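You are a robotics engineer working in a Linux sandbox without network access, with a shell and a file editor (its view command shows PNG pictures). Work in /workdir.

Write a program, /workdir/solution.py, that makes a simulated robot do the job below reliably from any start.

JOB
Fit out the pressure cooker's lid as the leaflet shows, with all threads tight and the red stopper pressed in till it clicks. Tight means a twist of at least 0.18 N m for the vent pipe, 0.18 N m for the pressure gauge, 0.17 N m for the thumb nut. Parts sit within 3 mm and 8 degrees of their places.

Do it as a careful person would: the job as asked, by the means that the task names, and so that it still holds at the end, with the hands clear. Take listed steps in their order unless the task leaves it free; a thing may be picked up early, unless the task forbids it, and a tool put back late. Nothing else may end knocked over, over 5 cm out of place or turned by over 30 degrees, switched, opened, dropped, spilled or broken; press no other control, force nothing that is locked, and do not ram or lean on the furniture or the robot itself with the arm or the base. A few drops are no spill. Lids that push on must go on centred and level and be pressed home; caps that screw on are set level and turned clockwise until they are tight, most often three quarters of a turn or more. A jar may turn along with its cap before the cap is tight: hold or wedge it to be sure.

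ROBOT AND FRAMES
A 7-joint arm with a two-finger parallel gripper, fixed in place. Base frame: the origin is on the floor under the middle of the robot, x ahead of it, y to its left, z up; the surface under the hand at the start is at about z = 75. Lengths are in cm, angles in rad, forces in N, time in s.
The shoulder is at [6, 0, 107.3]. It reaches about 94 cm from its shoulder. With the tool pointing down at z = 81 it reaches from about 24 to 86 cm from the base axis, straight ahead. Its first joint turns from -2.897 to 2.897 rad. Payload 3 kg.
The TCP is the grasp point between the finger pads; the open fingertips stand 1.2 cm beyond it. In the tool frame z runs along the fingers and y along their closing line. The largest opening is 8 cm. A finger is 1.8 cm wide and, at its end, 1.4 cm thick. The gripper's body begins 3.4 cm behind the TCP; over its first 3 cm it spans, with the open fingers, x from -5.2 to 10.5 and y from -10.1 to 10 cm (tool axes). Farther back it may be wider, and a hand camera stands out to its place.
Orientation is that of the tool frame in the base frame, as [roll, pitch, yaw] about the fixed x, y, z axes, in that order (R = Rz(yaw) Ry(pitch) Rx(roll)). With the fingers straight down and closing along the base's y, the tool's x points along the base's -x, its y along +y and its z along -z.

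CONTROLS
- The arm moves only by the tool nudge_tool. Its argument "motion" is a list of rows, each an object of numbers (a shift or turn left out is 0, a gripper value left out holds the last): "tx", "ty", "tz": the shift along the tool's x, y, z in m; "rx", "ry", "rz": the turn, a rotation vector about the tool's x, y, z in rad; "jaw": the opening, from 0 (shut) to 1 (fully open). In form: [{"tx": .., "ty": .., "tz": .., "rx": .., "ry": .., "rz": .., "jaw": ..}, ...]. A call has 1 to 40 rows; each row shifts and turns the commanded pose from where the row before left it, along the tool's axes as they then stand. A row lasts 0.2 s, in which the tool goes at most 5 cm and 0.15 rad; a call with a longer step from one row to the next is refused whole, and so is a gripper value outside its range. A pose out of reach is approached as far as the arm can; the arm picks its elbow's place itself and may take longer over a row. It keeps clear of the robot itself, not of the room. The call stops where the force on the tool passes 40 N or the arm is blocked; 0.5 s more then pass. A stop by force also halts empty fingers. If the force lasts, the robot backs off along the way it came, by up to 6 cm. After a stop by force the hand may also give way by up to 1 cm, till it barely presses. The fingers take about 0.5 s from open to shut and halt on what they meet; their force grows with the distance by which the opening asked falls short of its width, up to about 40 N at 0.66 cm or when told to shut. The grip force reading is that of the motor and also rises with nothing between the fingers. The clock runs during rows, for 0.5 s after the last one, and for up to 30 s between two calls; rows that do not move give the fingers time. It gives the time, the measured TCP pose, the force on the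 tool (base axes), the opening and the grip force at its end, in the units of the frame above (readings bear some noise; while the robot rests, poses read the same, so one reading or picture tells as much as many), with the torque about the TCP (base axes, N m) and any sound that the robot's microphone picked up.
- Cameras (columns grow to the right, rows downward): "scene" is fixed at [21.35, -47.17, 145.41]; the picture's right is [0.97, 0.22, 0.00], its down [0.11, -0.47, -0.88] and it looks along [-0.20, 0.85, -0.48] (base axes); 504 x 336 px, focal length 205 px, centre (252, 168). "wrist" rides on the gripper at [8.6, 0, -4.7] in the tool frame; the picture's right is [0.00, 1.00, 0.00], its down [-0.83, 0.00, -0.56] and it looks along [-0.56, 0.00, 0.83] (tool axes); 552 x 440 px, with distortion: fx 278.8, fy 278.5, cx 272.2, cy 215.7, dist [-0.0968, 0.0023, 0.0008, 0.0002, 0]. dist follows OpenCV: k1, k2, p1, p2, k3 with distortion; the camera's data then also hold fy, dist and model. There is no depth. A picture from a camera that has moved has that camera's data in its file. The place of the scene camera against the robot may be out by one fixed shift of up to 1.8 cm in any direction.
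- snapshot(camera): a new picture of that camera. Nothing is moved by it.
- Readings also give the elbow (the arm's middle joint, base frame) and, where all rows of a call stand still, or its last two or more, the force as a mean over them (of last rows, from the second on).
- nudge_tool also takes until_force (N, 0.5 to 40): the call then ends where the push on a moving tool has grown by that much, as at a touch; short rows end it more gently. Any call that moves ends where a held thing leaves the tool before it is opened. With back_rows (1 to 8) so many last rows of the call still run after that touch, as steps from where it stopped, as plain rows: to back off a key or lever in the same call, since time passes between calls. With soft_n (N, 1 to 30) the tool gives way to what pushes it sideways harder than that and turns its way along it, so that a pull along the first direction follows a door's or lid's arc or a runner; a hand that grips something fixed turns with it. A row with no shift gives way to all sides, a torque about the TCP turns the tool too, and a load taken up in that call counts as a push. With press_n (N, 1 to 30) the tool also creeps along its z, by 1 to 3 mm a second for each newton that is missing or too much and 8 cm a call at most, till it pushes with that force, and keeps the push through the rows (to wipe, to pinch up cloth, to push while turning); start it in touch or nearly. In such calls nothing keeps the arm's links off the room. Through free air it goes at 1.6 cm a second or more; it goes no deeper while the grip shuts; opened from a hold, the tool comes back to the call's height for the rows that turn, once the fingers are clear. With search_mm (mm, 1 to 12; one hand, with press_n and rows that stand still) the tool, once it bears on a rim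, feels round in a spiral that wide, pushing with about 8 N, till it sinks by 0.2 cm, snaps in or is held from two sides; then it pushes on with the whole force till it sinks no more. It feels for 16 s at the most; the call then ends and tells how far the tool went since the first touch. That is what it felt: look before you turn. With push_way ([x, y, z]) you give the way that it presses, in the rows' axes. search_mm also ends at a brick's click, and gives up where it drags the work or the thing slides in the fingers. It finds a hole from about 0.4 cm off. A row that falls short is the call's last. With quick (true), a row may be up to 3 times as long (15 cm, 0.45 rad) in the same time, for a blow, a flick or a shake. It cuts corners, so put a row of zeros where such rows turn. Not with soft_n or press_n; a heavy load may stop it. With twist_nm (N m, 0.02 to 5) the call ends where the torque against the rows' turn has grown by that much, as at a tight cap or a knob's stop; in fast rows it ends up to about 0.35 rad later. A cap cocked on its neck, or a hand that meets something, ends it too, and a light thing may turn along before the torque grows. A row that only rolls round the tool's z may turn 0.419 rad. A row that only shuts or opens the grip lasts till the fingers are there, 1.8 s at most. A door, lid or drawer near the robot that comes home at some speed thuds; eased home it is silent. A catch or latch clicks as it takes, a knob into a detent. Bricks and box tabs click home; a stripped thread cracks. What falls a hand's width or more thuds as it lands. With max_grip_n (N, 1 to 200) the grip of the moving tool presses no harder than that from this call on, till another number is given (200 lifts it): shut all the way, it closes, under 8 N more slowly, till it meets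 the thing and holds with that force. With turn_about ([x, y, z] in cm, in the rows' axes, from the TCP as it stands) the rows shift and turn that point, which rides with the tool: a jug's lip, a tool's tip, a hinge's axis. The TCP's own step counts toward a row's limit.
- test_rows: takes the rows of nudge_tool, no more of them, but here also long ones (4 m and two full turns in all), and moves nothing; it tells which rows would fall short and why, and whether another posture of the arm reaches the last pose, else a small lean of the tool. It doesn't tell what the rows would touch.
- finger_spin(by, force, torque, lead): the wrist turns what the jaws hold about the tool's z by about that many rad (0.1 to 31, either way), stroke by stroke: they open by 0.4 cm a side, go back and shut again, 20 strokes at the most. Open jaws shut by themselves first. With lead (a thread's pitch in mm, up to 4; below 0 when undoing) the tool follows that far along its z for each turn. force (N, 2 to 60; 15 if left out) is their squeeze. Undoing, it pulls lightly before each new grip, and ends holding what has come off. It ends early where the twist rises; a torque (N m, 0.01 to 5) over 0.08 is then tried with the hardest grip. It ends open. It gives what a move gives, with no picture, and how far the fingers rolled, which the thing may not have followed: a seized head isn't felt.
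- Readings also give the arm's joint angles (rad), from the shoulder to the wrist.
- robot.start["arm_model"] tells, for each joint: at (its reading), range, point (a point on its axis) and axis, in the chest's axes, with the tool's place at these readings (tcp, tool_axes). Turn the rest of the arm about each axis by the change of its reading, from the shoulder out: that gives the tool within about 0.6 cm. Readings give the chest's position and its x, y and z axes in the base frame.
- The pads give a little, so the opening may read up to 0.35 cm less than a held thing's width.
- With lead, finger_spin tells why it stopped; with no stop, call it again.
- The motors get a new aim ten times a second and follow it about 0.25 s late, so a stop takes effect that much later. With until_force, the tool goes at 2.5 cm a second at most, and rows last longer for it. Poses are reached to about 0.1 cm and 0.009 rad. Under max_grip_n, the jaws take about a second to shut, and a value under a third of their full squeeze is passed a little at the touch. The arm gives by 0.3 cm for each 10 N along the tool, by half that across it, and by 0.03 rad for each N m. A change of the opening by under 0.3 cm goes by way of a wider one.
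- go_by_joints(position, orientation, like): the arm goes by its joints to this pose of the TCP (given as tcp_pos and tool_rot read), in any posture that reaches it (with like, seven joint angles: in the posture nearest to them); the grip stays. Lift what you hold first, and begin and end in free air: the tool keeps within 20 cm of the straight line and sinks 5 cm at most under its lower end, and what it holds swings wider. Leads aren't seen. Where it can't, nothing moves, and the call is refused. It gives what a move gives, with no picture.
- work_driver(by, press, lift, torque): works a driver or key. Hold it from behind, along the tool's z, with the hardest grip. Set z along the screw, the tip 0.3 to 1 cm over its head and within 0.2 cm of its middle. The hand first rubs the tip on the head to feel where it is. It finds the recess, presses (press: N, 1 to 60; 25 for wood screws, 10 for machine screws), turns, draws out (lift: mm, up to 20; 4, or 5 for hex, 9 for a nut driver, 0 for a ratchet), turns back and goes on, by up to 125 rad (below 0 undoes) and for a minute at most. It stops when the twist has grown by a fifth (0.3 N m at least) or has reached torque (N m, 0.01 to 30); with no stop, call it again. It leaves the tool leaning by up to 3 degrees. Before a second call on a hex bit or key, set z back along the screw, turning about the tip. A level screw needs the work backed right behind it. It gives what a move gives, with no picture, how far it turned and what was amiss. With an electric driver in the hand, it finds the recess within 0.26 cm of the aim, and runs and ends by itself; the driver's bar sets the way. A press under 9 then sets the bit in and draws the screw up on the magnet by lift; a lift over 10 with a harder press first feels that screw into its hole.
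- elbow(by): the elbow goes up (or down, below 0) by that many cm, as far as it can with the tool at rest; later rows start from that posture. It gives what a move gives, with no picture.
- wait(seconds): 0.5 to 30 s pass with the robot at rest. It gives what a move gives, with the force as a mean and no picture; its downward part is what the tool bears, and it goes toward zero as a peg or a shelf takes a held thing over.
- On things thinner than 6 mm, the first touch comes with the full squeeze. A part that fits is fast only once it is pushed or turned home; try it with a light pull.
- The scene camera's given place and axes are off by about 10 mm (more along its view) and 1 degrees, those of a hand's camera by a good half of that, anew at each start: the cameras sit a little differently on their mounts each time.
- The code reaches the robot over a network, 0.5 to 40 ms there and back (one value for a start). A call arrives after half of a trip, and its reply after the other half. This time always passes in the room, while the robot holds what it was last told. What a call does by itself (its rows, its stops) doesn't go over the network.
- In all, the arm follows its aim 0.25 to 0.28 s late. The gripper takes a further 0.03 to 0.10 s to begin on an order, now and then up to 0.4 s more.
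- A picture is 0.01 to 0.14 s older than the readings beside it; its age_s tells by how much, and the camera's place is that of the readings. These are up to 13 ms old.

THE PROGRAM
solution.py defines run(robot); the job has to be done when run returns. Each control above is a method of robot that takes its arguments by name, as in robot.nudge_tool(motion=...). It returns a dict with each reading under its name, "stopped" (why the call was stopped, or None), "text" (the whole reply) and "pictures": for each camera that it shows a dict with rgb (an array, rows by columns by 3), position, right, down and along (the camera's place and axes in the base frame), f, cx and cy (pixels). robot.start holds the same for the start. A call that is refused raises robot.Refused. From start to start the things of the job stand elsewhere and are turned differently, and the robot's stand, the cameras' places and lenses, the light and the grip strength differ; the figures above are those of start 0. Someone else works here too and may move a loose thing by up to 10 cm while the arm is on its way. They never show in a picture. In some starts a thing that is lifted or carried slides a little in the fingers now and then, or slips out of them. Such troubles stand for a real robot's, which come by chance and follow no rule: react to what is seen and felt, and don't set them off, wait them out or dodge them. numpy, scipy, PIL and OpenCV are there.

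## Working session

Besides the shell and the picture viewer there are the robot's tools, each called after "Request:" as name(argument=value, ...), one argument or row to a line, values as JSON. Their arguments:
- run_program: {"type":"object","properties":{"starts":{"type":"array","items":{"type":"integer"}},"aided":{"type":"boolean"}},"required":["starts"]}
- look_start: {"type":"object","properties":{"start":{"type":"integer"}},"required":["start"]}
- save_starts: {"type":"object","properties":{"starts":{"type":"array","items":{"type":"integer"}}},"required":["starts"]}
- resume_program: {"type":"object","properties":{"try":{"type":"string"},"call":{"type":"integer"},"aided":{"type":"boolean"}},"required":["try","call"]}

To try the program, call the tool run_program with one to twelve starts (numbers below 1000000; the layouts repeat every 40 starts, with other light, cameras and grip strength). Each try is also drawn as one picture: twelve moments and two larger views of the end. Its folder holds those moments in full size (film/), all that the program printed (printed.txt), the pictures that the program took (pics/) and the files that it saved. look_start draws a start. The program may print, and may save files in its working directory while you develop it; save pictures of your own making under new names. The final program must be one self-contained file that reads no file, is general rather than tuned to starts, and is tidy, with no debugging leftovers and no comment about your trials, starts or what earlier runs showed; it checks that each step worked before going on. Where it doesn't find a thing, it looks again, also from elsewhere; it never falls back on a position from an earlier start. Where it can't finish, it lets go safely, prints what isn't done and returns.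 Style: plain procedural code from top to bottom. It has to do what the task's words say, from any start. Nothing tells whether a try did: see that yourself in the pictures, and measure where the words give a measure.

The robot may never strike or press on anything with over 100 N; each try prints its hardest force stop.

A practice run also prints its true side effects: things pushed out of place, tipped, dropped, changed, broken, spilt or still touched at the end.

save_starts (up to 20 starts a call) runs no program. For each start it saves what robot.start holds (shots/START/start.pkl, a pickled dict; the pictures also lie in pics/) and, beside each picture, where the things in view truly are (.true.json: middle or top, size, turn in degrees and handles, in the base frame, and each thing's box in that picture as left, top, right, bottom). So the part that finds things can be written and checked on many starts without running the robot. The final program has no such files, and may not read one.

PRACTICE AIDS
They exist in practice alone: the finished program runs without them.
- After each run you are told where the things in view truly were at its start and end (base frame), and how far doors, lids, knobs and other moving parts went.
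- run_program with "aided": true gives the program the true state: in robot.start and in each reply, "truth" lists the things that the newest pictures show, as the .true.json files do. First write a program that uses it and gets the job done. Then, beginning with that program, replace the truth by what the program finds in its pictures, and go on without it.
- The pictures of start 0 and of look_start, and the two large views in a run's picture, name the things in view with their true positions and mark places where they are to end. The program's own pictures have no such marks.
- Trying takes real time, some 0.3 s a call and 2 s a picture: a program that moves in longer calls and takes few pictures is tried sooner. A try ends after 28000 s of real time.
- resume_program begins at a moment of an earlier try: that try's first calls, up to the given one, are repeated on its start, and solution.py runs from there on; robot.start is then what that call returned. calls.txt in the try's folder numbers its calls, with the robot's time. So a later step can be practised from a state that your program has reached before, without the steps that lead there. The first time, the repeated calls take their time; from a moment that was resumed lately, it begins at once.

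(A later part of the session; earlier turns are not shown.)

```bash
cd /workdir && cp -rn runs/033_* data/ 2>/dev/null; grep -n STOP runs/033_start217/notes.txt; cat tools/showlog.py; cat tools/x_yaw.py
```

```text
185:[762] STOP stopped in row 3: the force on the tool passed its limit at 40 N (the readings are from after the stop); the commanded pose is now the measured one
import sys,json,re
run,a,b=sys.argv[1],int(sys.argv[2]),int(sys.argv[3]);only=sys.argv[4] if len(sys.argv)>4 else None
for l in open(f'/workdir/runs/{run}/log.jsonl'):
    l=json.loads(l)
    if a<=l['n']<=b and (not only or l['call']==only):
        t=[x for x in l['text'].split('\n') if not x.startswith(('joint','elbow','chest'))]
        t='|'.join(t).replace('contact_force','F').replace('tcp_pos','p').replace('tool_rot','R').replace('grasp_force','g').replace('opening','o').replace('moment','M').replace(', ',',').replace(': ',':').replace('clock:','').replace('the force on the tool changed by as much as was asked','FORCE').replace("; the commanded pose now lies on the row's line,as far along as the tool got",'').replace('fingers rolled','rolled').replace('mean force','mF')
        print(l['n'],l['call'][:6],{k:v for k,v in l.get('args',{}).items() if k not in('camera','push_way')} if not only else '',t[:260])
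_NAMES={'gauge':'pressure gauge'}
_tighten,_screw,_leaf,_spin=tighten,screw_tight,follow_leaflet,spin_down
_P={}
def yaw_true(robot,part):
    r=robot.snapshot(camera='wrist');p=seat_of(part)[:2,3]
    t=[t for t in r['truth'] if t['name']==_NAMES.get(part['name'],part['name']) and np.hypot(*(t['centre'][:2]-p))<1.5]
    l=[(t['yaw'],t['centre'][:2]) for t in r['truth'] if t['name']=='cooker lid']
    return [t[0]['yaw'] if t else None]+l
def tighten(robot,span,width):
    print('YAW before',yaw_true(robot,_P['p']));return _tighten(robot,span,width)
def screw_tight(robot,part):
    _P['p']=part;ok=_screw(robot,part);print('YAW end',yaw_true(robot,part));return ok
def follow_leaflet(robot):
    _leaf(robot)
    for part in state['parts']:
        if part['name']=='thumb nut': print('AGAIN');inspect(robot,part);screw_tight(robot,part)
```

```bash
cd /workdir && sed -n 160,200p runs/033_start217/notes.txt | cut -c1-220; python tools/showlog.py 033_start217 690 770 | cut -c1-330
```

```text
[587] stroke 0.13 [-0.04 -0.06  0.04] [-1.7, -1.7, 0.4] -0.03 2.06 False
[589] stroke 0.13 [-0.01  0.01  0.06] [-0.4, 0.2, 1.9] -0.01 2.19 False
[591] stroke 0.13 [-0.04 -0.05  0.04] [-1.3, 0.2, 3.1] 0.01 2.2 False
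[593] stroke 0.13 [ 0.   -0.07  0.01] [-1.0, -4.1, 3.2] 0.02 2.22 False
[595] stroke 0.13 [-0.07 -0.12  0.08] [-3.5, -2.5, 3.5] 0.04 2.06 False
[597] stroke 0.13 [-0.02 -0.   -0.02] [-2.0, 0.4, -0.5] -0.04 2.09 False
[599] stroke 0.13 [-0.02  0.02  0.03] [-2.7, 2.2, 0.9] -0.02 2.19 False
[601] stroke 0.13 [-0.03 -0.01  0.06] [2.2, 3.9, -0.5] -0.02 2.21 False
[603] stroke 0.13 [-0.03 -0.06  0.06] [-1.9, -0.3, 2.4] 0.0 2.17 False
[605] stroke 0.13 [ 0.01 -0.06  0.05] [-0.5, -0.8, 3.6] -0.01 2.1 False
[607] stroke 0.13 [-0.05 -0.06  0.05] [-1.6, -2.0, 3.3] -0.01 2.04 False
[609] stroke 0.13 [-0.04 -0.06 -0.01] [-2.8, -3.0, 3.5] -0.01 2.18 False
[611] stroke 0.13 [-0.02  0.01  0.12] [-1.1, -0.9, 2.8] -0.03 2.2 False
[613] stroke 0.13 [-0.04 -0.09  0.06] [-2.4, -1.5, 2.1] 0.05 2.19 False
[615] stroke 0.13 [-0.02 -0.05  0.06] [-0.3, 1.3, 0.6] 0.05 2.08 True
[617] YAW before [-111.0, (-47.0, [49.1, 40.3])]
[651] tightened 33 0.1 0.18 1.86 5.58
[653] YAW before [-147.0, (-47.0, [49.1, 40.3])]
[687] tightened 33 0.08 0.26 1.96 5.8
[689] YAW before [-154.0, (-47.0, [49.0, 40.3])]
[723] tightened 33 0.07 0.21 3.03 7.1
[725] YAW before [-158.0, (-47.0, [48.9, 40.3])]
[758] tightened 32 0.19 0.7 4.07 9.97
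[760] screwed 0.7 4 42.0 True
[761] YAW end [-164.0, (-47.0, [48.4, 40.7])]
[762] STOP stopped in row 3: the force on the tool passed its limit at 40 N (the readings are from after the stop); the commanded pose is now the measured one
[763] fell short [44.16 44.14 89.17] [43.91 44.36 86.84] [-2.   13.58]
[769] lid 0.64 [-0.19 -1.03  0.  ] 2.0
[769] inspect thumb nut 0.73 [0.02 0.   0.01] 0.52 -0.01
[769] strokes -2.42 1.4
[769] ===== thumb nut t 1128 clock 1033.4
[779] close thumb nut 0.75 [62.17 12.69 76.49] 0.93
[779] nut face 0.89 0.24
[779] grasp (True, True, array([0. , 0. , 0.6]), 0, 0, 3.7, array([-1.37,  9.5 ]))
[782] still there 0.86
[784] gripped 2.24 2.3 [-0.02  0.11  0.07]
[789] held thumb nut 0.79 0.82 [ 0.01 -0.   -0.07] [ 0.   -0.13  0.  ]
[789] lid 0.64 [-0.01 -0.04 -0.  ] 0.02
[789] lined up [-0.04 -0.02 -0.  ] 0.0
[791] slid to 0.56 [-0.04 -0.04]
[799] stroke 0.13 [-0.01 -0.09  0.11] [-2.8, -4.4, 5.2] -0.02 2.08 False
690 nudge_ {'motion': 1, 'max_grip_n': 200} 969.5|p:[44.09,44.16,82.15]|R:[3.14,0.004,-0.119]|F:[1.2,-2.2,-0.3]|mF:[-0.2,-0.99,1.42]|M:[0.05,0.0,0.09]|o:2.15|g:28.2
691 nudge_ {'motion': 1} 970.2|p:[44.09,44.15,82.15]|R:[-3.141,0.003,-0.152]|F:[-2.3,-1.2,3.4]|M:[0.01,0.02,0.19]|o:2.15|g:27.8
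692 nudge_ {'motion': 1} 970.9|p:[44.07,44.15,82.14]|R:[3.14,0.002,-0.194]|F:[2.1,0.0,0.2]|M:[-0.1,0.07,0.08]|o:2.16|g:28.1
693 nudge_ {'motion': 1} 971.7|p:[44.08,44.15,82.14]|R:[3.138,0.004,-0.232]|F:[0.1,-3.3,-0.7]|M:[-0.05,0.03,0.19]|o:2.23|g:27.8
694 nudge_ {'motion': 1} 972.4|p:[44.1,44.12,82.11]|R:[3.14,0.004,-0.272]|F:[-1.1,-4.0,0.2]|M:[0.05,-0.03,0.07]|o:2.2|g:27.5
695 nudge_ {'motion': 1} 973.1|p:[44.11,44.11,82.12]|R:[3.14,0.006,-0.314]|F:[-2.8,-4.7,0.5]|M:[0.03,0.01,0.07]|o:2.2|g:28.2
696 nudge_ {'motion': 1} 973.9|p:[44.11,44.11,82.12]|R:[-3.14,0.004,-0.356]|F:[-1.0,-3.4,2.1]|M:[0.02,0.03,0.09]|o:2.21|g:27.8
697 nudge_ {'motion': 1} 974.6|p:[44.1,44.11,82.11]|R:[3.141,0.002,-0.398]|F:[0.9,-1.6,0.2]|M:[-0.1,0.0,0.04]|o:2.2|g:27.4
698 nudge_ {'motion': 1} 975.3|p:[44.1,44.1,82.11]|R:[3.142,0.003,-0.436]|F:[-1.4,-0.5,-0.3]|M:[-0.06,0.04,0.05]|o:2.2|g:27.8
699 nudge_ {'motion': 1} 976.1|p:[44.11,44.09,82.1]|R:[3.14,0.004,-0.478]|F:[1.1,2.2,0.5]|M:[-0.06,0.02,0.04]|o:2.22|g:27.8
700 nudge_ {'motion': 1} 976.8|p:[44.12,44.07,82.1]|R:[3.14,0.003,-0.517]|F:[-2.5,-2.4,3.2]|M:[-0.01,0.03,-0.02]|o:2.2|g:27.9
701 nudge_ {'motion': 1} 977.5|p:[44.13,44.08,82.11]|R:[3.138,0.003,-0.559]|F:[0.9,0.4,0.1]|M:[-0.04,0.04,-0.06]|o:2.16|g:27.5
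702 nudge_ {'motion': 1} 978.3|p:[44.12,44.07,82.11]|R:[3.138,0.003,-0.597]|F:[-2.4,-1.6,3.2]|M:[-0.01,0.01,-0.09]|o:2.12|g:27.4
703 nudge_ {'motion': 1} 979.2|p:[44.08,44.07,82.12]|R:[3.142,0.003,-0.637]|F:[-1.7,-1.0,-0.4]|M:[0.13,-0.04,-0.15]|o:2.13|g:28.1
704 nudge_ {'motion': 1} 979.9|p:[44.1,44.05,82.12]|R:[3.138,0.003,-0.679]|F:[-3.8,-4.4,3.1]|M:[-0.07,0.08,-0.14]|o:2.08|g:28.4
705 nudge_ {'motion': 1} 980.6|p:[44.09,44.05,82.11]|R:[3.138,0.002,-0.716]|F:[-1.4,-5.7,2.8]|M:[0.02,0.05,0.14]|o:2.07|g:28.0
706 nudge_ {'motion': 1} 981.4|p:[44.09,44.05,82.11]|R:[3.14,0.002,-0.749]|F:[-1.0,-2.7,-0.4]|M:[0.04,-0.04,0.23]|o:2.07|g:28.3
707 nudge_ {'motion': 1} 982.1|p:[44.08,44.05,82.1]|R:[3.138,0.002,-0.787]|F:[-1.4,-1.7,0.1]|M:[0.05,-0.09,0.23]|o:2.07|g:27.6
708 nudge_ {'motion': 1} 982.8|p:[44.07,44.05,82.11]|R:[3.138,0.003,-0.826]|F:[-2.9,-1.1,1.0]|M:[-0.03,0.01,0.2]|o:2.1|g:27.9
709 nudge_ {'motion': 1} 983.6|p:[44.07,44.02,82.12]|R:[3.141,0.005,-0.871]|F:[-2.9,-0.4,1.7]|M:[0.06,0.0,0.17]|o:2.14|g:27.6
710 nudge_ {'motion': 1} 984.3|p:[44.08,44.0,82.12]|R:[3.141,0.007,-0.915]|F:[0.9,0.1,-0.4]|M:[-0.04,0.16,0.23]|o:2.15|g:28.0
711 nudge_ {'motion': 1} 985.2|p:[44.06,44.0,82.13]|R:[3.141,0.007,-0.949]|F:[-2.0,-0.5,0.0]|M:[0.03,0.0,0.1]|o:2.14|g:27.6
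712 nudge_ {'motion': 1} 985.9|p:[44.04,44.01,82.13]|R:[-3.141,0.007,-0.993]|F:[-2.9,-1.5,1.0]|M:[-0.01,-0.03,0.11]|o:2.17|g:27.5
713 nudge_ {'motion': 1} 986.6|p:[44.03,44.0,82.13]|R:[3.141,0.007,-1.035]|F:[-2.0,-0.6,1.0]|M:[0.01,0.0,0.12]|o:2.2|g:27.9
714 nudge_ {'motion': 1} 987.4|p:[44.0,43.98,82.13]|R:[3.142,0.007,-1.07]|F:[-1.3,0.7,0.0]|M:[0.06,0.03,0.18]|o:2.21|g:27.8
715 nudge_ {'motion': 1} 988.1|p:[43.99,43.97,82.13]|R:[-3.141,0.007,-1.117]|F:[-0.8,-2.3,0.7]|M:[-0.01,-0.03,0.06]|o:2.21|g:27.4
716 nudge_ {'motion': 1} 988.9|p:[43.98,43.99,82.12]|R:[3.138,0.005,-1.152]|F:[0.0,-2.7,0.2]|M:[-0.04,0.01,0.12]|o:2.22|g:27.7
717 nudge_ {'motion': 1} 989.6|p:[43.96,44.01,82.11]|R:[3.138,-0.002,-1.196]|F:[-1.9,-2.0,0.3]|M:[0.0,0.02,0.11]|o:2.22|g:27.6
718 nudge_ {'motion': 1} 990.3|p:[43.95,44.01,82.11]|R:[-3.142,0.005,-1.237]|F:[-2.0,0.8,0.3]|M:[-0.06,-0.08,0.03]|o:2.22|g:27.6
719 nudge_ {'motion': 1} 991.0|p:[43.95,44.01,82.1]|R:[3.138,0.003,-1.274]|F:[-3.4,-2.8,0.5]|M:[0.0,0.06,0.1]|o:2.22|g:28.3
720 nudge_ {'motion': 1} 991.8|p:[43.94,44.04,82.07]|R:[3.134,0.002,-1.315]|F:[-5.8,-4.1,1.6]|M:[-0.05,0.03,-0.03]|o:2.21|g:28.5
721 nudge_ {'motion': 1} 992.5|p:[43.93,44.02,82.06]|R:[3.14,0.003,-1.358]|F:[-3.8,-0.4,-0.3]|M:[0.0,0.05,0.0]|o:2.19|g:28.5
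722 nudge_ {'motion': 1} 993.3|p:[43.93,43.99,82.06]|R:[3.138,0.004,-1.396]|F:[-4.4,0.4,1.3]|M:[-0.05,0.04,-0.1]|o:2.18|g:27.9
723 nudge_ {'motion': 1} 994.0|p:[43.93,43.94,82.07]|R:[3.137,0.003,-1.436]|F:[-1.4,0.3,-0.1]|M:[0.0,-0.09,-0.08]|o:2.14|g:28.4
724 nudge_ {'motion': 6} 996.3|p:[44.21,44.04,82.17]|R:[-3.138,-0.004,-0.119]|F:[0.3,-0.5,-0.8]|M:[0.01,0.0,0.01]|o:3.19|g:0.0
725 snapsh {} taken
726 nudge_ {'motion': 1, 'max_grip_n': 200} 997.3|p:[44.18,44.08,82.17]|R:[-3.142,-0.002,-0.112]|F:[1.4,2.3,0.0]|mF:[-0.26,1.58,0.78]|M:[0.03,0.02,0.18]|o:2.1|g:27.6
727 nudge_ {'motion': 1} 998.0|p:[44.16,44.06,82.15]|R:[3.14,0.0,-0.152]|F:[0.3,0.8,-0.3]|M:[0.0,0.0,0.28]|o:2.15|g:27.8
728 nudge_ {'motion': 1} 998.8|p:[44.14,44.05,82.15]|R:[3.14,0.0,-0.19]|F:[-0.5,-1.0,1.9]|M:[0.05,0.02,0.22]|o:2.15|g:28.1
729 nudge_ {'motion': 1} 999.5|p:[44.15,44.04,82.14]|R:[3.138,0.001,-0.23]|F:[-2.9,-5.0,2.7]|M:[0.05,0.07,0.12]|o:2.21|g:28.0
730 nudge_ {'motion': 1} 1000.2|p:[44.15,44.03,82.13]|R:[-3.141,0.0,-0.272]|F:[-0.8,-1.6,2.8]|M:[-0.15,0.11,0.15]|o:2.22|g:28.2
731 nudge_ {'motion': 1} 1001.2|p:[44.16,44.0,82.11]|R:[-3.14,0.002,-0.311]|F:[-2.9,-3.9,0.5]|M:[-0.02,0.05,0.1]|o:2.21|g:28.3
732 nudge_ {'motion': 1} 1002.0|p:[44.16,43.98,82.1]|R:[-3.142,0.002,-0.354]|F:[-0.6,-2.1,3.4]|M:[-0.16,0.08,0.09]|o:2.22|g:28.0
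733 nudge_ {'motion': 1} 1002.7|p:[44.14,43.97,82.09]|R:[3.14,0.004,-0.392]|F:[-1.6,-1.7,0.4]|M:[0.0,0.02,0.05]|o:2.22|g:28.0
734 nudge_ {'motion': 1} 1003.4|p:[44.11,43.96,82.07]|R:[-3.142,0.003,-0.434]|F:[2.5,1.7,-1.0]|M:[-0.02,-0.06,0.09]|o:2.22|g:27.9
735 nudge_ {'motion': 1} 1004.1|p:[44.08,43.94,82.08]|R:[3.14,0.003,-0.473]|F:[-2.0,-0.4,0.5]|M:[-0.03,0.01,-0.03]|o:2.22|g:28.0
736 nudge_ {'motion': 1} 1004.9|p:[44.09,43.91,82.1]|R:[3.138,0.003,-0.518]|F:[-3.1,-3.4,0.1]|M:[-0.05,0.1,-0.05]|o:2.21|g:27.6
737 nudge_ {'motion': 1} 1005.6|p:[44.09,43.9,82.1]|R:[3.138,0.003,-0.559]|F:[-1.2,-4.0,-0.2]|M:[-0.06,-0.05,0.04]|o:2.19|g:28.0
738 nudge_ {'motion': 1} 1006.4|p:[44.08,43.89,82.1]|R:[-3.14,0.005,-0.595]|F:[-1.4,-4.5,0.3]|M:[-0.08,0.05,0.02]|o:2.21|g:27.6
739 nudge_ {'motion': 1} 1007.1|p:[44.07,43.89,82.1]|R:[3.14,0.004,-0.633]|F:[-3.1,-4.9,-1.1]|M:[0.01,0.04,-0.01]|o:2.17|g:27.8
740 nudge_ {'motion': 1} 1007.8|p:[44.07,43.88,82.1]|R:[3.138,0.003,-0.672]|F:[-1.5,-2.3,-0.9]|M:[0.03,-0.05,-0.07]|o:2.15|g:28.5
741 nudge_ {'motion': 1} 1008.5|p:[44.06,43.87,82.11]|R:[3.138,0.003,-0.717]|F:[-1.2,-4.3,-0.1]|M:[-0.12,0.0,-0.09]|o:2.15|g:28.0
742 nudge_ {'motion': 1} 1009.3|p:[44.09,43.92,82.11]|R:[3.138,0.003,-0.758]|F:[-7.1,-7.0,4.0]|M:[-0.12,0.11,-0.11]|o:2.09|g:27.6
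743 nudge_ {'motion': 1} 1010.0|p:[44.07,43.93,82.11]|R:[3.138,0.002,-0.794]|F:[-0.5,-3.6,1.1]|M:[0.06,-0.1,0.12]|o:2.06|g:28.1
744 nudge_ {'motion': 1} 1010.8|p:[44.08,43.94,82.12]|R:[3.14,0.003,-0.827]|F:[-1.6,-2.0,-0.2]|M:[0.0,-0.01,0.22]|o:2.06|g:27.6
745 nudge_ {'motion': 1} 1011.5|p:[44.08,43.91,82.12]|R:[3.136,0.004,-0.864]|F:[-1.4,-2.6,0.3]|M:[-0.04,0.04,0.22]|o:2.08|g:27.9
746 nudge_ {'motion': 1} 1012.2|p:[44.08,43.89,82.13]|R:[-3.142,0.002,-0.908]|F:[-2.1,-3.3,-0.7]|M:[-0.03,0.11,0.32]|o:2.08|g:27.8
747 nudge_ {'motion': 1} 1013.0|p:[44.08,43.88,82.12]|R:[3.14,0.002,-0.944]|F:[-2.4,-7.0,2.3]|M:[-0.04,0.02,0.26]|o:2.09|g:28.0
748 nudge_ {'motion': 1} 1013.7|p:[44.08,43.87,82.11]|R:[3.136,0.0,-0.982]|F:[0.2,-3.4,0.1]|M:[-0.02,-0.05,0.2]|o:2.12|g:28.3
749 nudge_ {'motion': 1} 1014.4|p:[44.07,43.85,82.12]|R:[3.138,0.004,-1.028]|F:[0.5,-0.9,0.6]|M:[-0.01,0.05,0.21]|o:2.18|g:27.8
750 nudge_ {'motion': 1} 1015.2|p:[44.03,43.84,82.11]|R:[3.136,0.002,-1.065]|F:[-3.9,-4.5,0.8]|M:[-0.03,0.01,0.2]|o:2.14|g:27.7
751 nudge_ {'motion': 1} 1015.9|p:[44.02,43.85,82.11]|R:[3.14,0.0,-1.105]|F:[-1.2,-3.6,1.1]|M:[-0.05,-0.04,0.24]|o:2.15|g:28.1
752 nudge_ {'motion': 1} 1016.6|p:[44.02,43.86,82.11]|R:[-3.14,0.004,-1.148]|F:[-1.6,-3.8,-0.3]|M:[-0.04,0.05,0.22]|o:2.18|g:28.0
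753 nudge_ {'motion': 1} 1017.4|p:[44.01,43.83,82.11]|R:[-3.142,0.004,-1.19]|F:[-2.8,-5.5,1.7]|M:[-0.05,-0.02,0.19]|o:2.18|g:27.8
754 nudge_ {'motion': 1} 1018.1|p:[44.0,43.8,82.11]|R:[3.14,0.002,-1.232]|F:[-1.9,-2.7,0.5]|M:[-0.09,-0.05,0.17]|o:2.19|g:27.5
755 nudge_ {'motion': 1} 1018.8|p:[44.03,43.71,82.1]|R:[3.136,-0.002,-1.272]|F:[-3.9,-7.3,3.6]|M:[-0.02,0.04,0.05]|o:2.14|g:28.0
756 nudge_ {'motion': 1} 1019.6|p:[44.05,43.67,82.11]|R:[3.133,-0.01,-1.297]|F:[-1.1,-6.4,1.2]|M:[-0.32,0.19,0.56]|o:2.06|g:27.2
757 nudge_ {'motion': 1} 1020.3|p:[44.02,43.67,82.11]|R:[3.129,-0.017,-1.323]|F:[1.5,-4.2,1.0]|M:[-0.78,0.32,1.01]|o:2.07|g:28.1
758 nudge_ {'motion': 1} 1021.0|p:[44.01,43.76,82.12]|R:[3.124,-0.021,-1.359]|F:[2.4,-0.3,-1.5]|M:[-0.89,0.48,1.2]|o:2.13|g:27.6
759 nudge_ {'motion': 6} 1023.0|p:[44.16,44.13,82.18]|R:[3.138,0.005,-0.112]|F:[0.1,0.1,0.1]|M:[0.0,-0.02,-0.02]|o:3.22|g:0.0
760 nudge_ {'motion': 7, 'until_force': 6} 1024.0|p:[44.06,44.06,82.43]|R:[-3.141,0.005,-0.115]|F:[-1.7,-0.4,-2.4]|M:[0.04,0.03,-0.04]|o:3.23|g:0.1|stopped in row 3:FORCE
761 snapsh {} taken
762 nudge_ {'motion': 8} 1025.4|p:[43.93,44.35,86.88]|R:[-3.131,0.005,-0.119]|F:[0.2,-0.1,-0.6]|M:[0.0,0.03,-0.04]|o:7.06|g:0.1|stops so far:1,the hardest at 40 N|stopped in row 3:the force on the tool passed its limit at 40 N (the readings are from after the stop); the commanded pose
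763 elbow {'by': 20} 1026.5|p:[43.91,44.36,86.84]|R:[-3.131,0.005,-0.119]|F:[-1.2,0.5,-0.1]|M:[0.02,0.0,0.06]|o:7.06|g:0.1|out of reach,approached as far as the arm can:row 1|stops so far:1,the hardest at 40 N
764 nudge_ {'motion': 5} 1028.2|p:[44.13,44.09,89.16]|R:[3.142,0.0,-0.281]|F:[0.9,-0.1,0.8]|M:[-0.02,0.01,-0.01]|o:7.94|g:0.1|stops so far:1,the hardest at 40 N
765 wait {'seconds': 0.5} 1029.2|p:[44.14,44.1,89.16]|R:[3.142,0.0,-0.279]|F:[0.0,-0.8,-1.0]|mF:[0.39,0.11,-0.02]|M:[-0.01,-0.02,0.0]|o:7.94|g:0.1|stops so far:1,the hardest at 40 N
766 snapsh {} taken
767 nudge_ {'motion': 13} 1032.4|p:[44.11,44.12,89.17]|R:[3.142,-0.002,-1.484]|F:[0.1,0.7,0.1]|M:[-0.03,-0.01,0.0]|o:7.94|g:0.2|stops so far:1,the hardest at 40 N
768 wait {'seconds': 0.5} 1033.4|p:[44.12,44.12,89.17]|R:[3.142,-0.002,-1.482]|F:[0.5,0.8,0.1]|mF:[0.29,0.17,-0.29]|M:[-0.02,-0.01,0.02]|o:7.94|g:0.0|stops so far:1,the hardest at 40 N
769 snapsh {} taken
770 nudge_ {'motion': 15} 1037.8|p:[62.18,12.65,85.87]|R:[-3.138,0.0,-1.516]|F:[-0.6,0.6,0.4]|M:[0.0,0.0,-0.04]|o:7.94|g:0.0|stops so far:1,the hardest at 40 N
```

```bash
cd /workdir && cat src/s10_const.py src/s25_models.py src/s40_arm.py
```

```text
"""Fit out a pressure cooker's lid.

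The parts are found with the hand's camera, seated in the leaflet's order and made fast, and each is then looked over.
Lengths are in cm, angles in rad, forces in N and twists in N m. A pose is a 4 x 4 matrix in the base frame."""
import functools
import itertools

import cv2
import numpy as np
from scipy.spatial.transform import Rotation

UP = np.array([0.0, 0.0, 1.0])
DOWN = np.diag([-1.0, 1, -1])
CROSS = np.array([[0, 0, 0], [1.5, 0, 0], [-1.5, 0, 0], [0, 1.5, 0], [0, -1.5, 0]])

# The arm: the lengths of its links, its span from shoulder to wrist, and the travel of its last joint.
UPPER_ARM, FOREARM, FOREARM_KINK, WRIST_OFFSET, HAND_LENGTH, ARM_RADIUS = 32.66, 39.28, 0.212, 8.8, 20.7, 7.5
SHORTEST_SPAN, LONGEST_SPAN = 23.0, 71.7
WRIST_MIDDLE, WRIST_TRAVEL = 0.785, 2.78

# The hand, in the tool's frame. A finger's boxes are given from its pad outward, then along the tool.
WIDEST, FINGER_HALF, FINGER_TIP, FINGER_GAP = 8.0, 0.95, 1.2, 0.08
FINGER_BOXES = [(0, 1.4, -0.85, 1.0), (0.7, 2.1, -1.7, -0.85), (1.3, 2.8, -3.5, -1.7)]
PALM_BOX = [[-2.1, -10.2, -9.5], [2.1, 10.2, -3.4]]
HAND_BOXES = [PALM_BOX, [[-3.2, -10.2, -9.5], [3.2, 10.2, -5]], [[-5.2, -1.8, -8.7], [-2, 1.8, -5]],
              [[7.7, -1.6, -9], [11.8, 1.6, -5.5]], [[3, -1.6, -11], [10, 1.6, -7.5]]]
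HAND_RINGS = [(5, -10), (9.5, -12), (9.5, -16), (7, -21)]

# The hand's camera, and how far its true seat may be from the nominal one.
CAMERA_ON_TOOL = np.array([[0, -0.8266, -0.5628, 8.57], [1, 0, 0, 0], [0, -0.5628, 0.8266, -4.72], [0, 0, 0, 1]])
CAMERA_SLOPE = np.arctan2(0.8266, 0.5628)
MOUNT_SPREAD = [0.6, 0.6, 1.0, 0.015, 0.015, 0.015]

# Views of the lid (turn, distance, slope in degrees) and of the table (bearing from the lid in degrees, distance).
LID_VIEWS = [(0, 27, 66), (-1.6, 21, 56), (-0.5, 19, 46), (0.7, 21, 62), (1.8, 19, 48), (3.0, 22, 60)]
TABLE_VIEWS = [(0, 50), (-26, 50), (-52, 50), (-46, 76), (-27, 76), (-9, 76),
               (9, 76), (27, 76), (46, 76), (52, 50), (26, 50)]

# Seeing: steps along a line of sight, the faintest edge, and the share of edges that a match must meet.
RAY_STEPS = np.concatenate([[0.06, 0.14], np.arange(0.25, 2, 0.22), np.arange(2, 7, 0.45)])
EDGE_FLOOR = 3.0
LID_SEEN, FOUND, SURE = 0.42, 0.44, 0.55

# The map of heights, and the height over the table that counts as taken wherever the hand travels.
SKIN_GAP, MAP_CELL, MAP_HALF, CLUTTER = 0.1, 0.15, 700, 4.7

# Handling: forces, the cost of a second grasp, the strokes that run a thread down, and the twists that end them.
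GRIP_FORCE, HARDEST_GRIP, CLICK_FORCE, REGRASP_COST = 25, 200, 16, 5.0
STROKE_DEPTH, STROKE_GAP, LONGEST_STROKE, MOST_TURN, MOST_SLIPS = 0.7, 0.9, 3.0, 70, 5
SEATING_TWIST, FULL_TWIST = 0.13, 0.38

# All that is learnt during a run.
state = {"mount": np.eye(4), "doubt": 0.7, "table": 75.0, "white": np.ones(3, np.float32),
         "lid": None, "stands": [], "parts": [], "grip": None, "heard": ""}


# ---------------------------------------------------------------- the things of the job

def peg(radius, low, high, at=(0, 0), gap=0.17):
    return body([(radius + 1, low), (radius, low), (radius, high), (0, high)], at, gap=gap)


def socket(radius, bore, low, high, at):
    return body([(radius + 1, low), (radius, low), (radius, high), (bore, high), (bore, low)], at)


def block(half_x, half_y, low, high, at=(0, 0), gap=0.5):
    return body([(0, low), (0.02, low), (0.02, high), (0, high)], at, (half_x - 0.02, half_y - 0.02), gap=gap)


def mushroom(stem, head, neck, height, bevel, gap):
    return body([(0, 0), (stem - 0.1, 0), (stem, 0.1), (stem, neck), (head, neck), (head, height - bevel),
                 (head - bevel, height), (0, height)], gap=gap)


def strip(radius, height):
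    return [body([(0, 0), (radius, 0), (radius, height), (0, height)], half=(STUD_X, 0), gap=0.3),
            hole(0.35, height, (-STUD_X, 0)), hole(0.35, height, (STUD_X, 0))]


# The lid's frame lies in the middle of its flat top, with y toward the two threaded bosses.
VENT, DIAL, RELIEF, LOCK = (-6.2, 5.8), (6.2, 5.8), (-5.0, -7.2), (5.0, -7.2)
STUD_X, STUD_Y = 6.2, -1.0
LID_RADIUS, LID_FLAT, LID_SLOPE, LID_HEIGHT = 16.4, 12.2, 2.2, 3.8
LID_DISH = [body([(0, -LID_HEIGHT), (LID_RADIUS, -LID_HEIGHT), (LID_RADIUS, -LID_SLOPE), (LID_FLAT, 0), (0, 0)],
                 gap=0.6)]
LID_FITTINGS = ([body([(2.5, 0), (1.3, 0), (1.3, 0.38), (0.49, 0.38), (0.49, 1.88), (0, 1.88)], at)
                 for at in (VENT, DIAL)]
                + [peg(0.29, 0, 3.0, (x, STUD_Y)) for x in (-STUD_X, STUD_X)]
                + [socket(1.2, 0.72, 0, 1.12, RELIEF), socket(0.95, 0.52, 0, 2.02, LOCK)])

# Each part's frame lies in the middle of its foot, with z up along its axis.
SHAPES = {
    "washer": [body([(0.58, 0), (0.6, 0), (1.3, 0), (1.3, 0.6), (0.58, 0.6), (0.58, 0)])],
    "vent pipe": [body([(0.52, 1), (0.52, 0), (1.32, 0), (1.32, 1.55), (0.4, 1.55), (0.4, 3.68), (0.28, 3.8), (0, 3.8)],
                       gap=0.14)],
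    "gauge": [mushroom(1.1, 2.39, 1.93, 3.4, 0.21, 0.22)],
    "stopper": [mushroom(0.59, 1.04, 1.1, 2.2, 0.1, 0.13)],
    "lock pin": [mushroom(0.39, 0.79, 2.1, 3.3, 0.08, 0.12)],
    "heat shield": strip(1.58, 0.8),
    "handle": strip(1.28, 0.9) + [block(0.47, 0.8, 0.9, 3.5, (x, 0), 0.3) for x in (-2.7, 2.7)]
    + [body([(0, 3.5), (0.2, 3.5), (0.34, 3.64), (0.34, 4.79), (0.2, 4.93), (0, 4.93)], half=(2.91, 0.72), gap=0.3)],
    "thumb nut": [body([(0.32, 1), (0.32, 0), (1.15, 0), (1.15, 1.4), (0.32, 1.4), (0.32, 0.4)], gap=0.14)],
    "weight": [body([(0, 0), (1.6, 0), (1.6, 2.81), (1.41, 3.0), (0, 3.0)]),
               body([(1.9, 1.6), (1.6, 1.85), (1.62, 2.8)], solid=False)],
}

# A thumb nut takes its thread only with the countersunk face down: the radii of its hole there and on top.
NUT_COUNTERSINK, NUT_BORE = 0.41, 0.31

PAINTED = {"weight": [peg(1.6, 1.85, 3.0)], "lock pin": [peg(0.79, 2.1, 3.3)]}

# A board's frame lies on the table under its middle, with y toward its rail. The leaflet's lies in the middle
# of its foot; its edges are given by the foot's two ends and the slant of its sides.
BOARD = [block(10, 15, 0, 0.8), block(10, 0.4, 0.8, 3.0, (0, 14.6))]
VALVE_PEGS = [peg(0.45, 0.8, 1.6, (4.5, -3.5)), socket(1.1, 0.65, 0.8, 1.6, (4.5, 4.5)),
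              socket(0.9, 0.45, 0.8, 2.2, (0, 10))]
LEAFLET_EDGES = [(-21, 0, 0.1), (21, 0, 0.1), (0, 13.5, 26.4)]
SHAPES.update({
    "lid": LID_DISH + LID_FITTINGS,
    "valve board": BOARD + VALVE_PEGS + [peg(radius, 0.8, top, (x, -11)) for x in (-4.5, 4.5)
                                         for radius, top in ((0.9, 1.7), (0.3, 2.2))],
    "handle board": BOARD + [peg(0.25, 0.8, 1.6, (x, -10.5)) for x in (-4, 4)] + [block(7, 1.2, 0.8, 1.8, (0, -3))],
    "leaflet": [block(21.5, 2.5, 0, 9, (0, 2)), block(21.5, 2.3, 0, 18, (0, 6.7)), block(21.5, 5.5, 0, 27, (0, 14.4))],
})

# Hue (degrees) with its tolerance, and the least and most saturation.
PAINTS = {"red": (3, 5, 0.5, 2), "orange": (19, 2.5, 0.62, 2), "brass": (40, 4, 0.62, 2), "yellow": (46, 3, 0.55, 2),
          "green": (128, 10, 0.28, 2), "blue": (220, 10, 0.4, 2), "wood": (30, 5, 0.3, 2)}
PAINT_WEIGHT = 0.6

# For each part, the easiest to find first:
#   paint, size, tries: its colour, the size of that spot, and how many such spots to try
#   round, flips: whether its outline is the same when turned about its axis, and when upside down
#   grips: height, half height, width and turn of the places where it can be held
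#   seat, mouth: the heights of its foot over the lid when seated and when it first meets what guides it
#   fall: how far it may be left to slide home by itself
#   thread, twist: how far it runs down a thread, and the twist that makes it tight
PARTS = {
    "heat shield": dict(paint="green", size=3.0, tries=3, round=False, flips=True, grips=[(0.4, 0.4, 3.16, 0)],
                        seat=0.0, mouth=3.0, fall=0.6, thread=0.0, twist=None),
    "handle": dict(paint="black", size=2.5, tries=3, round=False, flips=False,
                   grips=[(4.2, 0.58, 2.16, 0), (4.2, 0.58, 6.5, np.pi / 2)],
                   seat=0.8, mouth=3.0, fall=0.6, thread=0.0, twist=None),
    "weight": dict(paint="blue", size=0.7, tries=3, round=True, flips=False, grips=[(1.9, 0.9, 3.2, 0)],
                   seat=3.0, mouth=4.78, fall=0.6, thread=0.0, twist=None),
    "stopper": dict(paint="red", size=0.6, tries=3, round=True, flips=False, grips=[(1.62, 0.5, 2.08, 0)],
                    seat=0.08, mouth=1.12, fall=0.5, thread=0.0, twist=None),
    "washer": dict(paint="orange", size=0.6, tries=4, round=True, flips=True, grips=[(0.3, 0.3, 2.6, 0)],
                   seat=0.38, mouth=1.88, fall=0.7, thread=0.0, twist=None),
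    "gauge": dict(paint="dial", size=1.4, tries=6, round=True, flips=False, grips=[(2.56, 0.62, 4.78, 0)],
                  seat=0.98, mouth=1.88, fall=0.0, thread=0.48, twist=0.18),
    "lock pin": dict(paint="yellow", size=0.5, tries=3, round=True, flips=False, grips=[(2.66, 0.56, 1.58, 0)],
                     seat=0.03, mouth=2.02, fall=0.8, thread=0.0, twist=None),
    "thumb nut": dict(paint="brass", size=0.6, tries=10, round=True, flips=True, grips=[(0.7, 0.7, 2.3, 0)],
                      seat=1.7, mouth=3.0, fall=0.0, thread=0.6, twist=0.17),
    "vent pipe": dict(paint="steel", size=0.7, tries=10, round=True, flips=False, grips=[(0.78, 0.77, 2.62, 0)],
                      seat=0.98, mouth=1.88, fall=0.0, thread=0.48, twist=0.18),
}
LEAFLET_STEPS = [("washer", VENT), ("washer", DIAL), ("vent pipe", VENT), ("gauge", DIAL), ("stopper", RELIEF),
                 ("lock pin", LOCK), ("heat shield", (0, STUD_Y)), ("handle", (0, STUD_Y)),
                 ("thumb nut", (-STUD_X, STUD_Y)), ("thumb nut", (STUD_X, STUD_Y)), ("weight", VENT)]


# ---------------------------------------------------------------- the arm

def act(robot, control, **arguments):
    """Run a control and note its readings."""
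    reply = getattr(robot, control)(**arguments)
    note(reply)
    return reply


def note(reply):
    state["tool"] = pose_of(Rotation.from_euler("xyz", reply["tool_rot"]).as_matrix(), reply["tcp_pos"])
    state["opening"], state["elbow"] = reply["opening"], np.array(reply["elbow"])
    state["heard"] += "".join(line for line in reply["text"].splitlines() if line.startswith("heard"))


def bearing_of(place):
    return np.arctan2(place[1] - state["shoulder"][1], place[0] - state["shoulder"][0])


def range_of(place):
    return np.hypot(*(np.asarray(place)[:2] - state["shoulder"][:2]))


def around(bearing, distance, height):
    return np.array([*(state["shoulder"][:2] + distance * heading(bearing)[:2]), height])


def heading(yaw):
    return np.array([np.cos(yaw), np.sin(yaw), 0.0])


def hand_down(place, yaw):
    """The tool pointing down, with its camera looking along the yaw."""
    return pose_of(turn([0, 0, yaw]) @ DOWN, place)


def aim_camera(target, yaw, distance, slope):
    """The tool's pose from which the camera looks at the target, along the yaw and down by the slope."""
    axes = turn([0, 0, yaw]) @ turn([0, slope - CAMERA_SLOPE, 0]) @ DOWN
    eye = target + distance * (np.sin(slope) * UP - np.cos(slope) * heading(yaw))
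    return pose_of(axes, eye - axes @ CAMERA_ON_TOOL[:3, 3])


def posture(tools):
    """For tool poses: the wrist's centre, the forearm's way, the last joint's angle, and the slack to the limits."""
    x, y, z, place = np.moveaxis(tools[..., :3, :], -1, 0)
    flange = place - HAND_LENGTH * z - state["shoulder"]
    offset = unit(flange * [1, 1, 0])
    for _ in range(5):
        wrist = flange - WRIST_OFFSET * offset
        span, level = np.linalg.norm(wrist, axis=-1), unit(wrist * [1, 1, 0])
        bend = np.arccos(np.clip((span ** 2 + FOREARM ** 2 - UPPER_ARM ** 2) / (2 * span * FOREARM), -1, 1))
        pitch = (np.arcsin(wrist[..., 2] / span) - bend - FOREARM_KINK)[..., None]
        forearm, over = np.cos(pitch) * level + np.sin(pitch) * UP, np.cos(pitch) * UP - np.sin(pitch) * level
        offset = unit(np.cross(z, np.cross(forearm + 0.12 * over, z)))
    roll = wrap(np.arctan2(np.sum(offset * y, axis=-1), -np.sum(offset * x, axis=-1)) + WRIST_MIDDLE) - WRIST_MIDDLE
    slack = np.min([LONGEST_SPAN - span, span - SHORTEST_SPAN, 10 * (WRIST_TRAVEL - np.abs(roll + WRIST_MIDDLE)),
                    20 * (0.04 - np.sum(z * over, axis=-1))], axis=0)
    return wrist + state["shoulder"], forearm, roll, slack


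def lean_and_yaw(pose):
    """A tool's orientation as a lean from straight down and a yaw within the wrist's travel."""
    lean = turn_between(-UP, pose[:3, 2])
    ahead = -lean.T @ pose[:3, 0]
    middle = bearing_of(pose[:3, 3]) - posture(pose)[2]
    return cv2.Rodrigues(lean)[0].ravel(), middle + wrap(np.arctan2(ahead[1], ahead[0]) - middle)


def backed(tool, distance):
    """The tool's pose drawn back along its fingers."""
    return pose_of(tool[:3, :3], tool[:3, 3] - distance * tool[:3, 2])


def rolled(tool, angle):
    """The tool's pose turned about its fingers; pointing down, that is clockwise from above."""
    return tool @ upright(np.zeros(3), angle)


def hover(place, yaw, height):
    """The tool aimed at a place from so far off, leaning as little as the arm's reach allows."""
    sideways = np.cross(heading(bearing_of(place)), UP)
    tools = [backed(pose_of(turn(lean * sideways) @ hand_down(place, yaw)[:3, :3], place), height)
             for lean in sorted(np.arange(-0.4, 0.75, 0.05), key=abs)]
    return tools[np.argmax(np.minimum(posture(np.array(tools))[3], 1.5))]


def within_reach(tool):
    """The same pose, drawn toward the shoulder as far as the arm's length calls for."""
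    wrist = posture(tool)[0] - state["shoulder"]
    excess = max(np.linalg.norm(wrist) - LONGEST_SPAN, 0)
    return pose_of(tool[:3, :3], tool[:3, 3] - 1.2 * excess * unit(wrist * [1, 1, 0]))


def line_of(start, goal, step=3.5):
    """Poses from start to goal that keep off the robot's stand and unwind the wrist the right way."""
    (lean0, yaw0), (lean1, yaw1) = lean_and_yaw(start), lean_and_yaw(goal)
    shift = goal[:3, 3] - start[:3, 3]
    swing = np.hypot(np.linalg.norm(lean1 - lean0), yaw1 - yaw0)
    count = int(max(np.linalg.norm(shift) / step, swing / 0.11)) + 1
    nearest = min(36.0, range_of(start[:3, 3]), range_of(goal[:3, 3]))
    poses = []
    for t in np.arange(1, count + 1) / count:
        place = start[:3, 3] + t * shift
        place = around(bearing_of(place), max(range_of(place), nearest - 0.05), place[2])
        axes = turn(lean0 + t * (lean1 - lean0)) @ hand_down(place, yaw0 + t * (yaw1 - yaw0))[:3, :3]
        poses.append(pose_of(axes, place))
    return poses


def step_between(start, goal):
    """The shift and the turn from one pose to another, along the axes of the first."""
    return into(start, goal[:3, 3]), Rotation.from_matrix(start[:3, :3].T @ goal[:3, :3]).as_rotvec()


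def in_short_steps(poses):
    """The same way from the commanded pose on, in steps that fit into a row."""
    steps = []
    for start, goal in zip([state["aim"], *poses], poses):
        shift, spin = step_between(start, goal)
        only_rolls = np.allclose([*shift, *spin[:2]], 0)
        count = int(max(np.linalg.norm(shift) / 4.6, np.linalg.norm(spin) / (0.41 if only_rolls else 0.14))) + 1
        steps += [start @ pose_of(turn(spin * k / count), shift * k / count) for k in range(1, count)] + [goal]
    return steps


def follow(robot, poses, opening=None, after=0, **options):
    """Take the tool through the poses till something stops it, with the opening after so many; gives the last reply."""
    poses = in_short_steps(poses)
    for first in range(0, len(poses), 40):
        rows = []
        for pose in poses[first:first + 40]:
            shift, spin = step_between(state["aim"], pose)
            values = zip(("tx", "ty", "tz", "rx", "ry", "rz"), [*(shift / 100), *spin])
            rows.append({key: float(value) for key, value in values if abs(value) > 1e-8})
            state["aim"] = pose
        if opening is not None:
            rows[max(after - first, 0)]["jaw"] = float(np.clip(opening / WIDEST, 0, 1))
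        reply = act(robot, "nudge_tool", motion=rows, **options)
        if reply["stopped"] or not close_to(state["tool"], state["aim"], 1.0, 0.05):
            state["aim"] = state["tool"]
            break
    check_grip(robot)
    return reply


def check_grip(robot):
    """Notice when a held part has left the fingers, or lies otherwise between them."""
    grip = state["grip"]
    if grip and state["opening"] < grip["width"] - 0.5:
        act(robot, "wait", seconds=1.2)
        debug("grip changed", grip["width"], state["opening"], state["tool"][:3, 3])  # DEV
        grip.update(width=round(state["opening"], 1), direct=False)
        if state["opening"] < 0.35:
            grip["part"]["pose"], state["grip"] = state["tool"] @ grip["held"], None


def close_to(pose, other, distance, angle):
    shift, spin = step_between(pose, other)
    return np.linalg.norm(shift) < distance and np.linalg.norm(spin) < angle


def move(robot, goal, step=3.5, **options):
    return follow(robot, line_of(state["aim"], goal, step), **options)


def trim_aim():
    """Bring the reckoned commanded pose nearer to where the free tool has come to rest."""
    shift, spin = step_between(state["aim"], state["tool"])
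    state["aim"] = state["aim"] @ pose_of(turn(spin / 2), shift / 2)


def look(robot):
    """Let the arm come to rest and take a picture with the hand's camera."""
    act(robot, "wait", seconds=0.5)
    view = view_of(robot.snapshot(camera="wrist")["pictures"]["wrist"], state["opening"])
    if state["grip"]:
        corners = [outof(state["grip"]["held"], piece) for piece in pieces_of(SHAPES[state["grip"]["part"]["name"]])]
        view["held"] = np.array([[some.min(axis=0), some.max(axis=0)] for some in corners])
    trim_aim()
    return view


def set_jaws(robot, opening, **options):
    return act(robot, "nudge_tool", motion=[{"jaw": float(np.clip(opening / WIDEST, 0, 1))}], **options)


def raise_elbow(robot):
    """Bring the elbow back over the line from shoulder to wrist, if it has wandered."""
    aside = heading(bearing_of(posture(state["tool"])[0]) + np.pi / 2)
    if abs((state["elbow"] - state["shoulder"]) @ aside) > 4:
        try:
            act(robot, "elbow", by=20)
        except robot.Refused:
            pass
```

```bash
cd /workdir && head -c 1500 runs/033_start217/log.jsonl; echo; ls runs/033_start217 | head -30; cat tools/build.py; sed -n 130,160p runs/033_start217/notes.txt | cut -c1-200
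```

```text
{"n": 0, "call": "start", "text": "clock: 0.0\ntcp_pos: [31.85, 44.81, 102.94]\ntool_rot: [-3.141, 0.0, -3.142]\ncontact_force: [0.6, 0.5, -0.6]\nmoment: [0.01, 0.02, 0.03]\nopening: 7.98\ngrasp_force: 0.3\njoint angles: [1.04, -0.044, 0.009, 2.232, 0.0, 0.951, 1.047]\nelbow: [9.68, 5.82, 139.34]\nchest position: [0.01, 0.0, 107.31]\nchest axes: [[1.0, 0.0, 0.0], [0.0, 1.0, 0.0], [0.0, 0.0, 1.0]]", "truth": [{"name": "cooker lid", "centre": [49.1, 40.2, 78.4], "size": [32.8, 32.8, 6.9], "yaw": -47.0, "tilt": 0, "foot_top_z": [75.0, 81.9]}, {"name": "fibre washer", "centre": [16.3, 57.3, 77.0], "size": [2.6, 2.6, 0.6], "yaw": -45.0, "tilt": 0, "foot_top_z": [76.7, 77.3]}, {"name": "fibre washer", "centre": [22.6, 50.9, 77.0], "size": [2.6, 2.6, 0.6], "yaw": -45.0, "tilt": 0, "foot_top_z": [76.7, 77.3]}, {"name": "valve weight", "centre": [38.2, 59.1, 77.3], "size": [3.2, 3.2, 3.0], "yaw": -70.0, "tilt": 0, "foot_top_z": [75.8, 78.8]}, {"name": "lock pin", "centre": [39.2, 68.7, 77.4], "size": [1.6, 1.6, 3.3], "yaw": 141.0, "tilt": 0, "foot_top_z": [75.8, 79.1]}, {"name": "heat shield", "centre": [67.5, 17.3, 77.2], "size": [15.6, 3.2, 0.8], "yaw": -45.0, "tilt": 0, "foot_top_z": [76.8, 77.6]}, {"name": "lid handle", "centre": [80.1, 22.1, 78.3], "size": [15.0, 2.6, 5.0], "yaw": 150.0, "tilt": 0, "foot_top_z": [75.8, 80.8]}, {"name": "vent pipe", "centre": [32.2, 54.7, 77.7], "size": [2.6, 2.6, 3.8], "yaw": -48.0, "tilt": 0, "foot_top_z": [75.8, 79.6]}, {"name": "pressure gauge
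calls.txt
film
film.png
log.jsonl
notes.txt
pics
printed.txt
solution.py
state_0051.pkl
state_0081.pkl
state_0109.pkl
state_0355.pkl
state_0415.pkl
state_0443.pkl
state_0471.pkl
state_0503.pkl
state_0532.pkl
state_0769.pkl
state_1041.pkl
"""build.py [state.pkl [extra.py]] : development build with the logger"""
import sys,glob,base64,zlib
s=''.join(open(f).read() for f in sorted(glob.glob('/workdir/src/s*.py')))
if len(sys.argv)>2: s+='\n\n'+open(sys.argv[2]).read()
l=open('/workdir/tools/logger.py').read()
if len(sys.argv)>1 and sys.argv[1]!='-': l=l.replace('_RESUME = None','_RESUME = %r'%base64.b64encode(zlib.compress(open(sys.argv[1],'rb').read())).decode())
open('/workdir/solution.py','w').write(s+l);compile(s+l,'solution','exec')
[522] held handle 0.73 0.74 [ 0.03  0.   -0.01] [ 0.02 -0.55 -0.03]
[522] lid 0.77 [-0.02 -0.01 -0.  ] -0.04
[522] lined up [-0.02  0.   -0.  ] 0.0
[524] slid to 0.04 [0.03 0.04]
[532] lid 0.69 [ 0.02  0.01 -0.  ] 0.06
[532] inspect handle 0.71 [-0.05 -0.01  0.03] 0.11 -0.28
[532] strokes -2.17 1.4
[532] ===== thumb nut t 775 clock 750.6
[542] close thumb nut 0.79 [80.89  8.01 75.68] 0.48
[542] nut face 0.93 0.22
[542] grasp (True, True, array([0. , 0. , 0.6]), 0, 0, 3.7, array([-0.79,  4.4 ]))
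[545] still there 0.82
[547] gripped 2.24 2.3 [ 0.02 -0.04 -0.06]
[552] held thumb nut 0.8 0.81 [ 0.02  0.   -0.02] [ 0.   -0.24  0.  ]
[552] lid 0.59 [ 0.    0.01 -0.  ] -0.03
[552] lined up [ 0.01  0.01 -0.  ] 0.08
[554] slid to 1.23 [0.   0.05]
[555] slid to 0.63 [-0.04 -0.  ]
[563] stroke 0.13 [-0.01 -0.03  0.04] [1.9, 0.6, -0.6] 0.01 2.09 False
[565] stroke 0.13 [0.02 0.02 0.07] [2.0, 2.8, 1.8] 0.0 2.19 False
[567] stroke 0.13 [0.02 0.01 0.04] [-0.5, 0.5, 3.6] 0.01 2.22 False
[569] stroke 0.13 [0.02 0.04 0.01] [2.2, 2.3, 0.5] 0.01 2.22 False
[571] stroke 0.13 [-0.02  0.01  0.04] [-0.8, 1.1, 0.1] -0.03 2.1 False
[573] stroke 0.13 [-0.01 -0.03  0.01] [2.9, -0.5, 0.4] -0.03 2.21 False
[575] stroke 0.13 [0.   0.02 0.04] [1.0, 0.5, 1.4] 0.01 2.21 False
[577] stroke 0.13 [-0.    0.03  0.04] [0.1, -0.5, 0.5] -0.03 2.22 False
[579] stroke 0.13 [0.01 0.03 0.04] [-0.1, -1.1, 3.6] 0.01 2.1 False
[581] stroke 0.13 [-0.02 -0.01  0.02] [0.0, 0.2, 0.6] -0.02 2.17 False
[583] stroke 0.13 [-0.03 -0.05  0.04] [0.0, -0.3, 2.7] -0.04 2.24 False
[585] stroke 0.13 [ 0.03 -0.02  0.05] [-1.7, 0.5, 2.8] 0.03 2.22 False
[587] stroke 0.13 [-0.04 -0.06  0.04] [-1.7, -1.7, 0.4] -0.03 2.06 False
```

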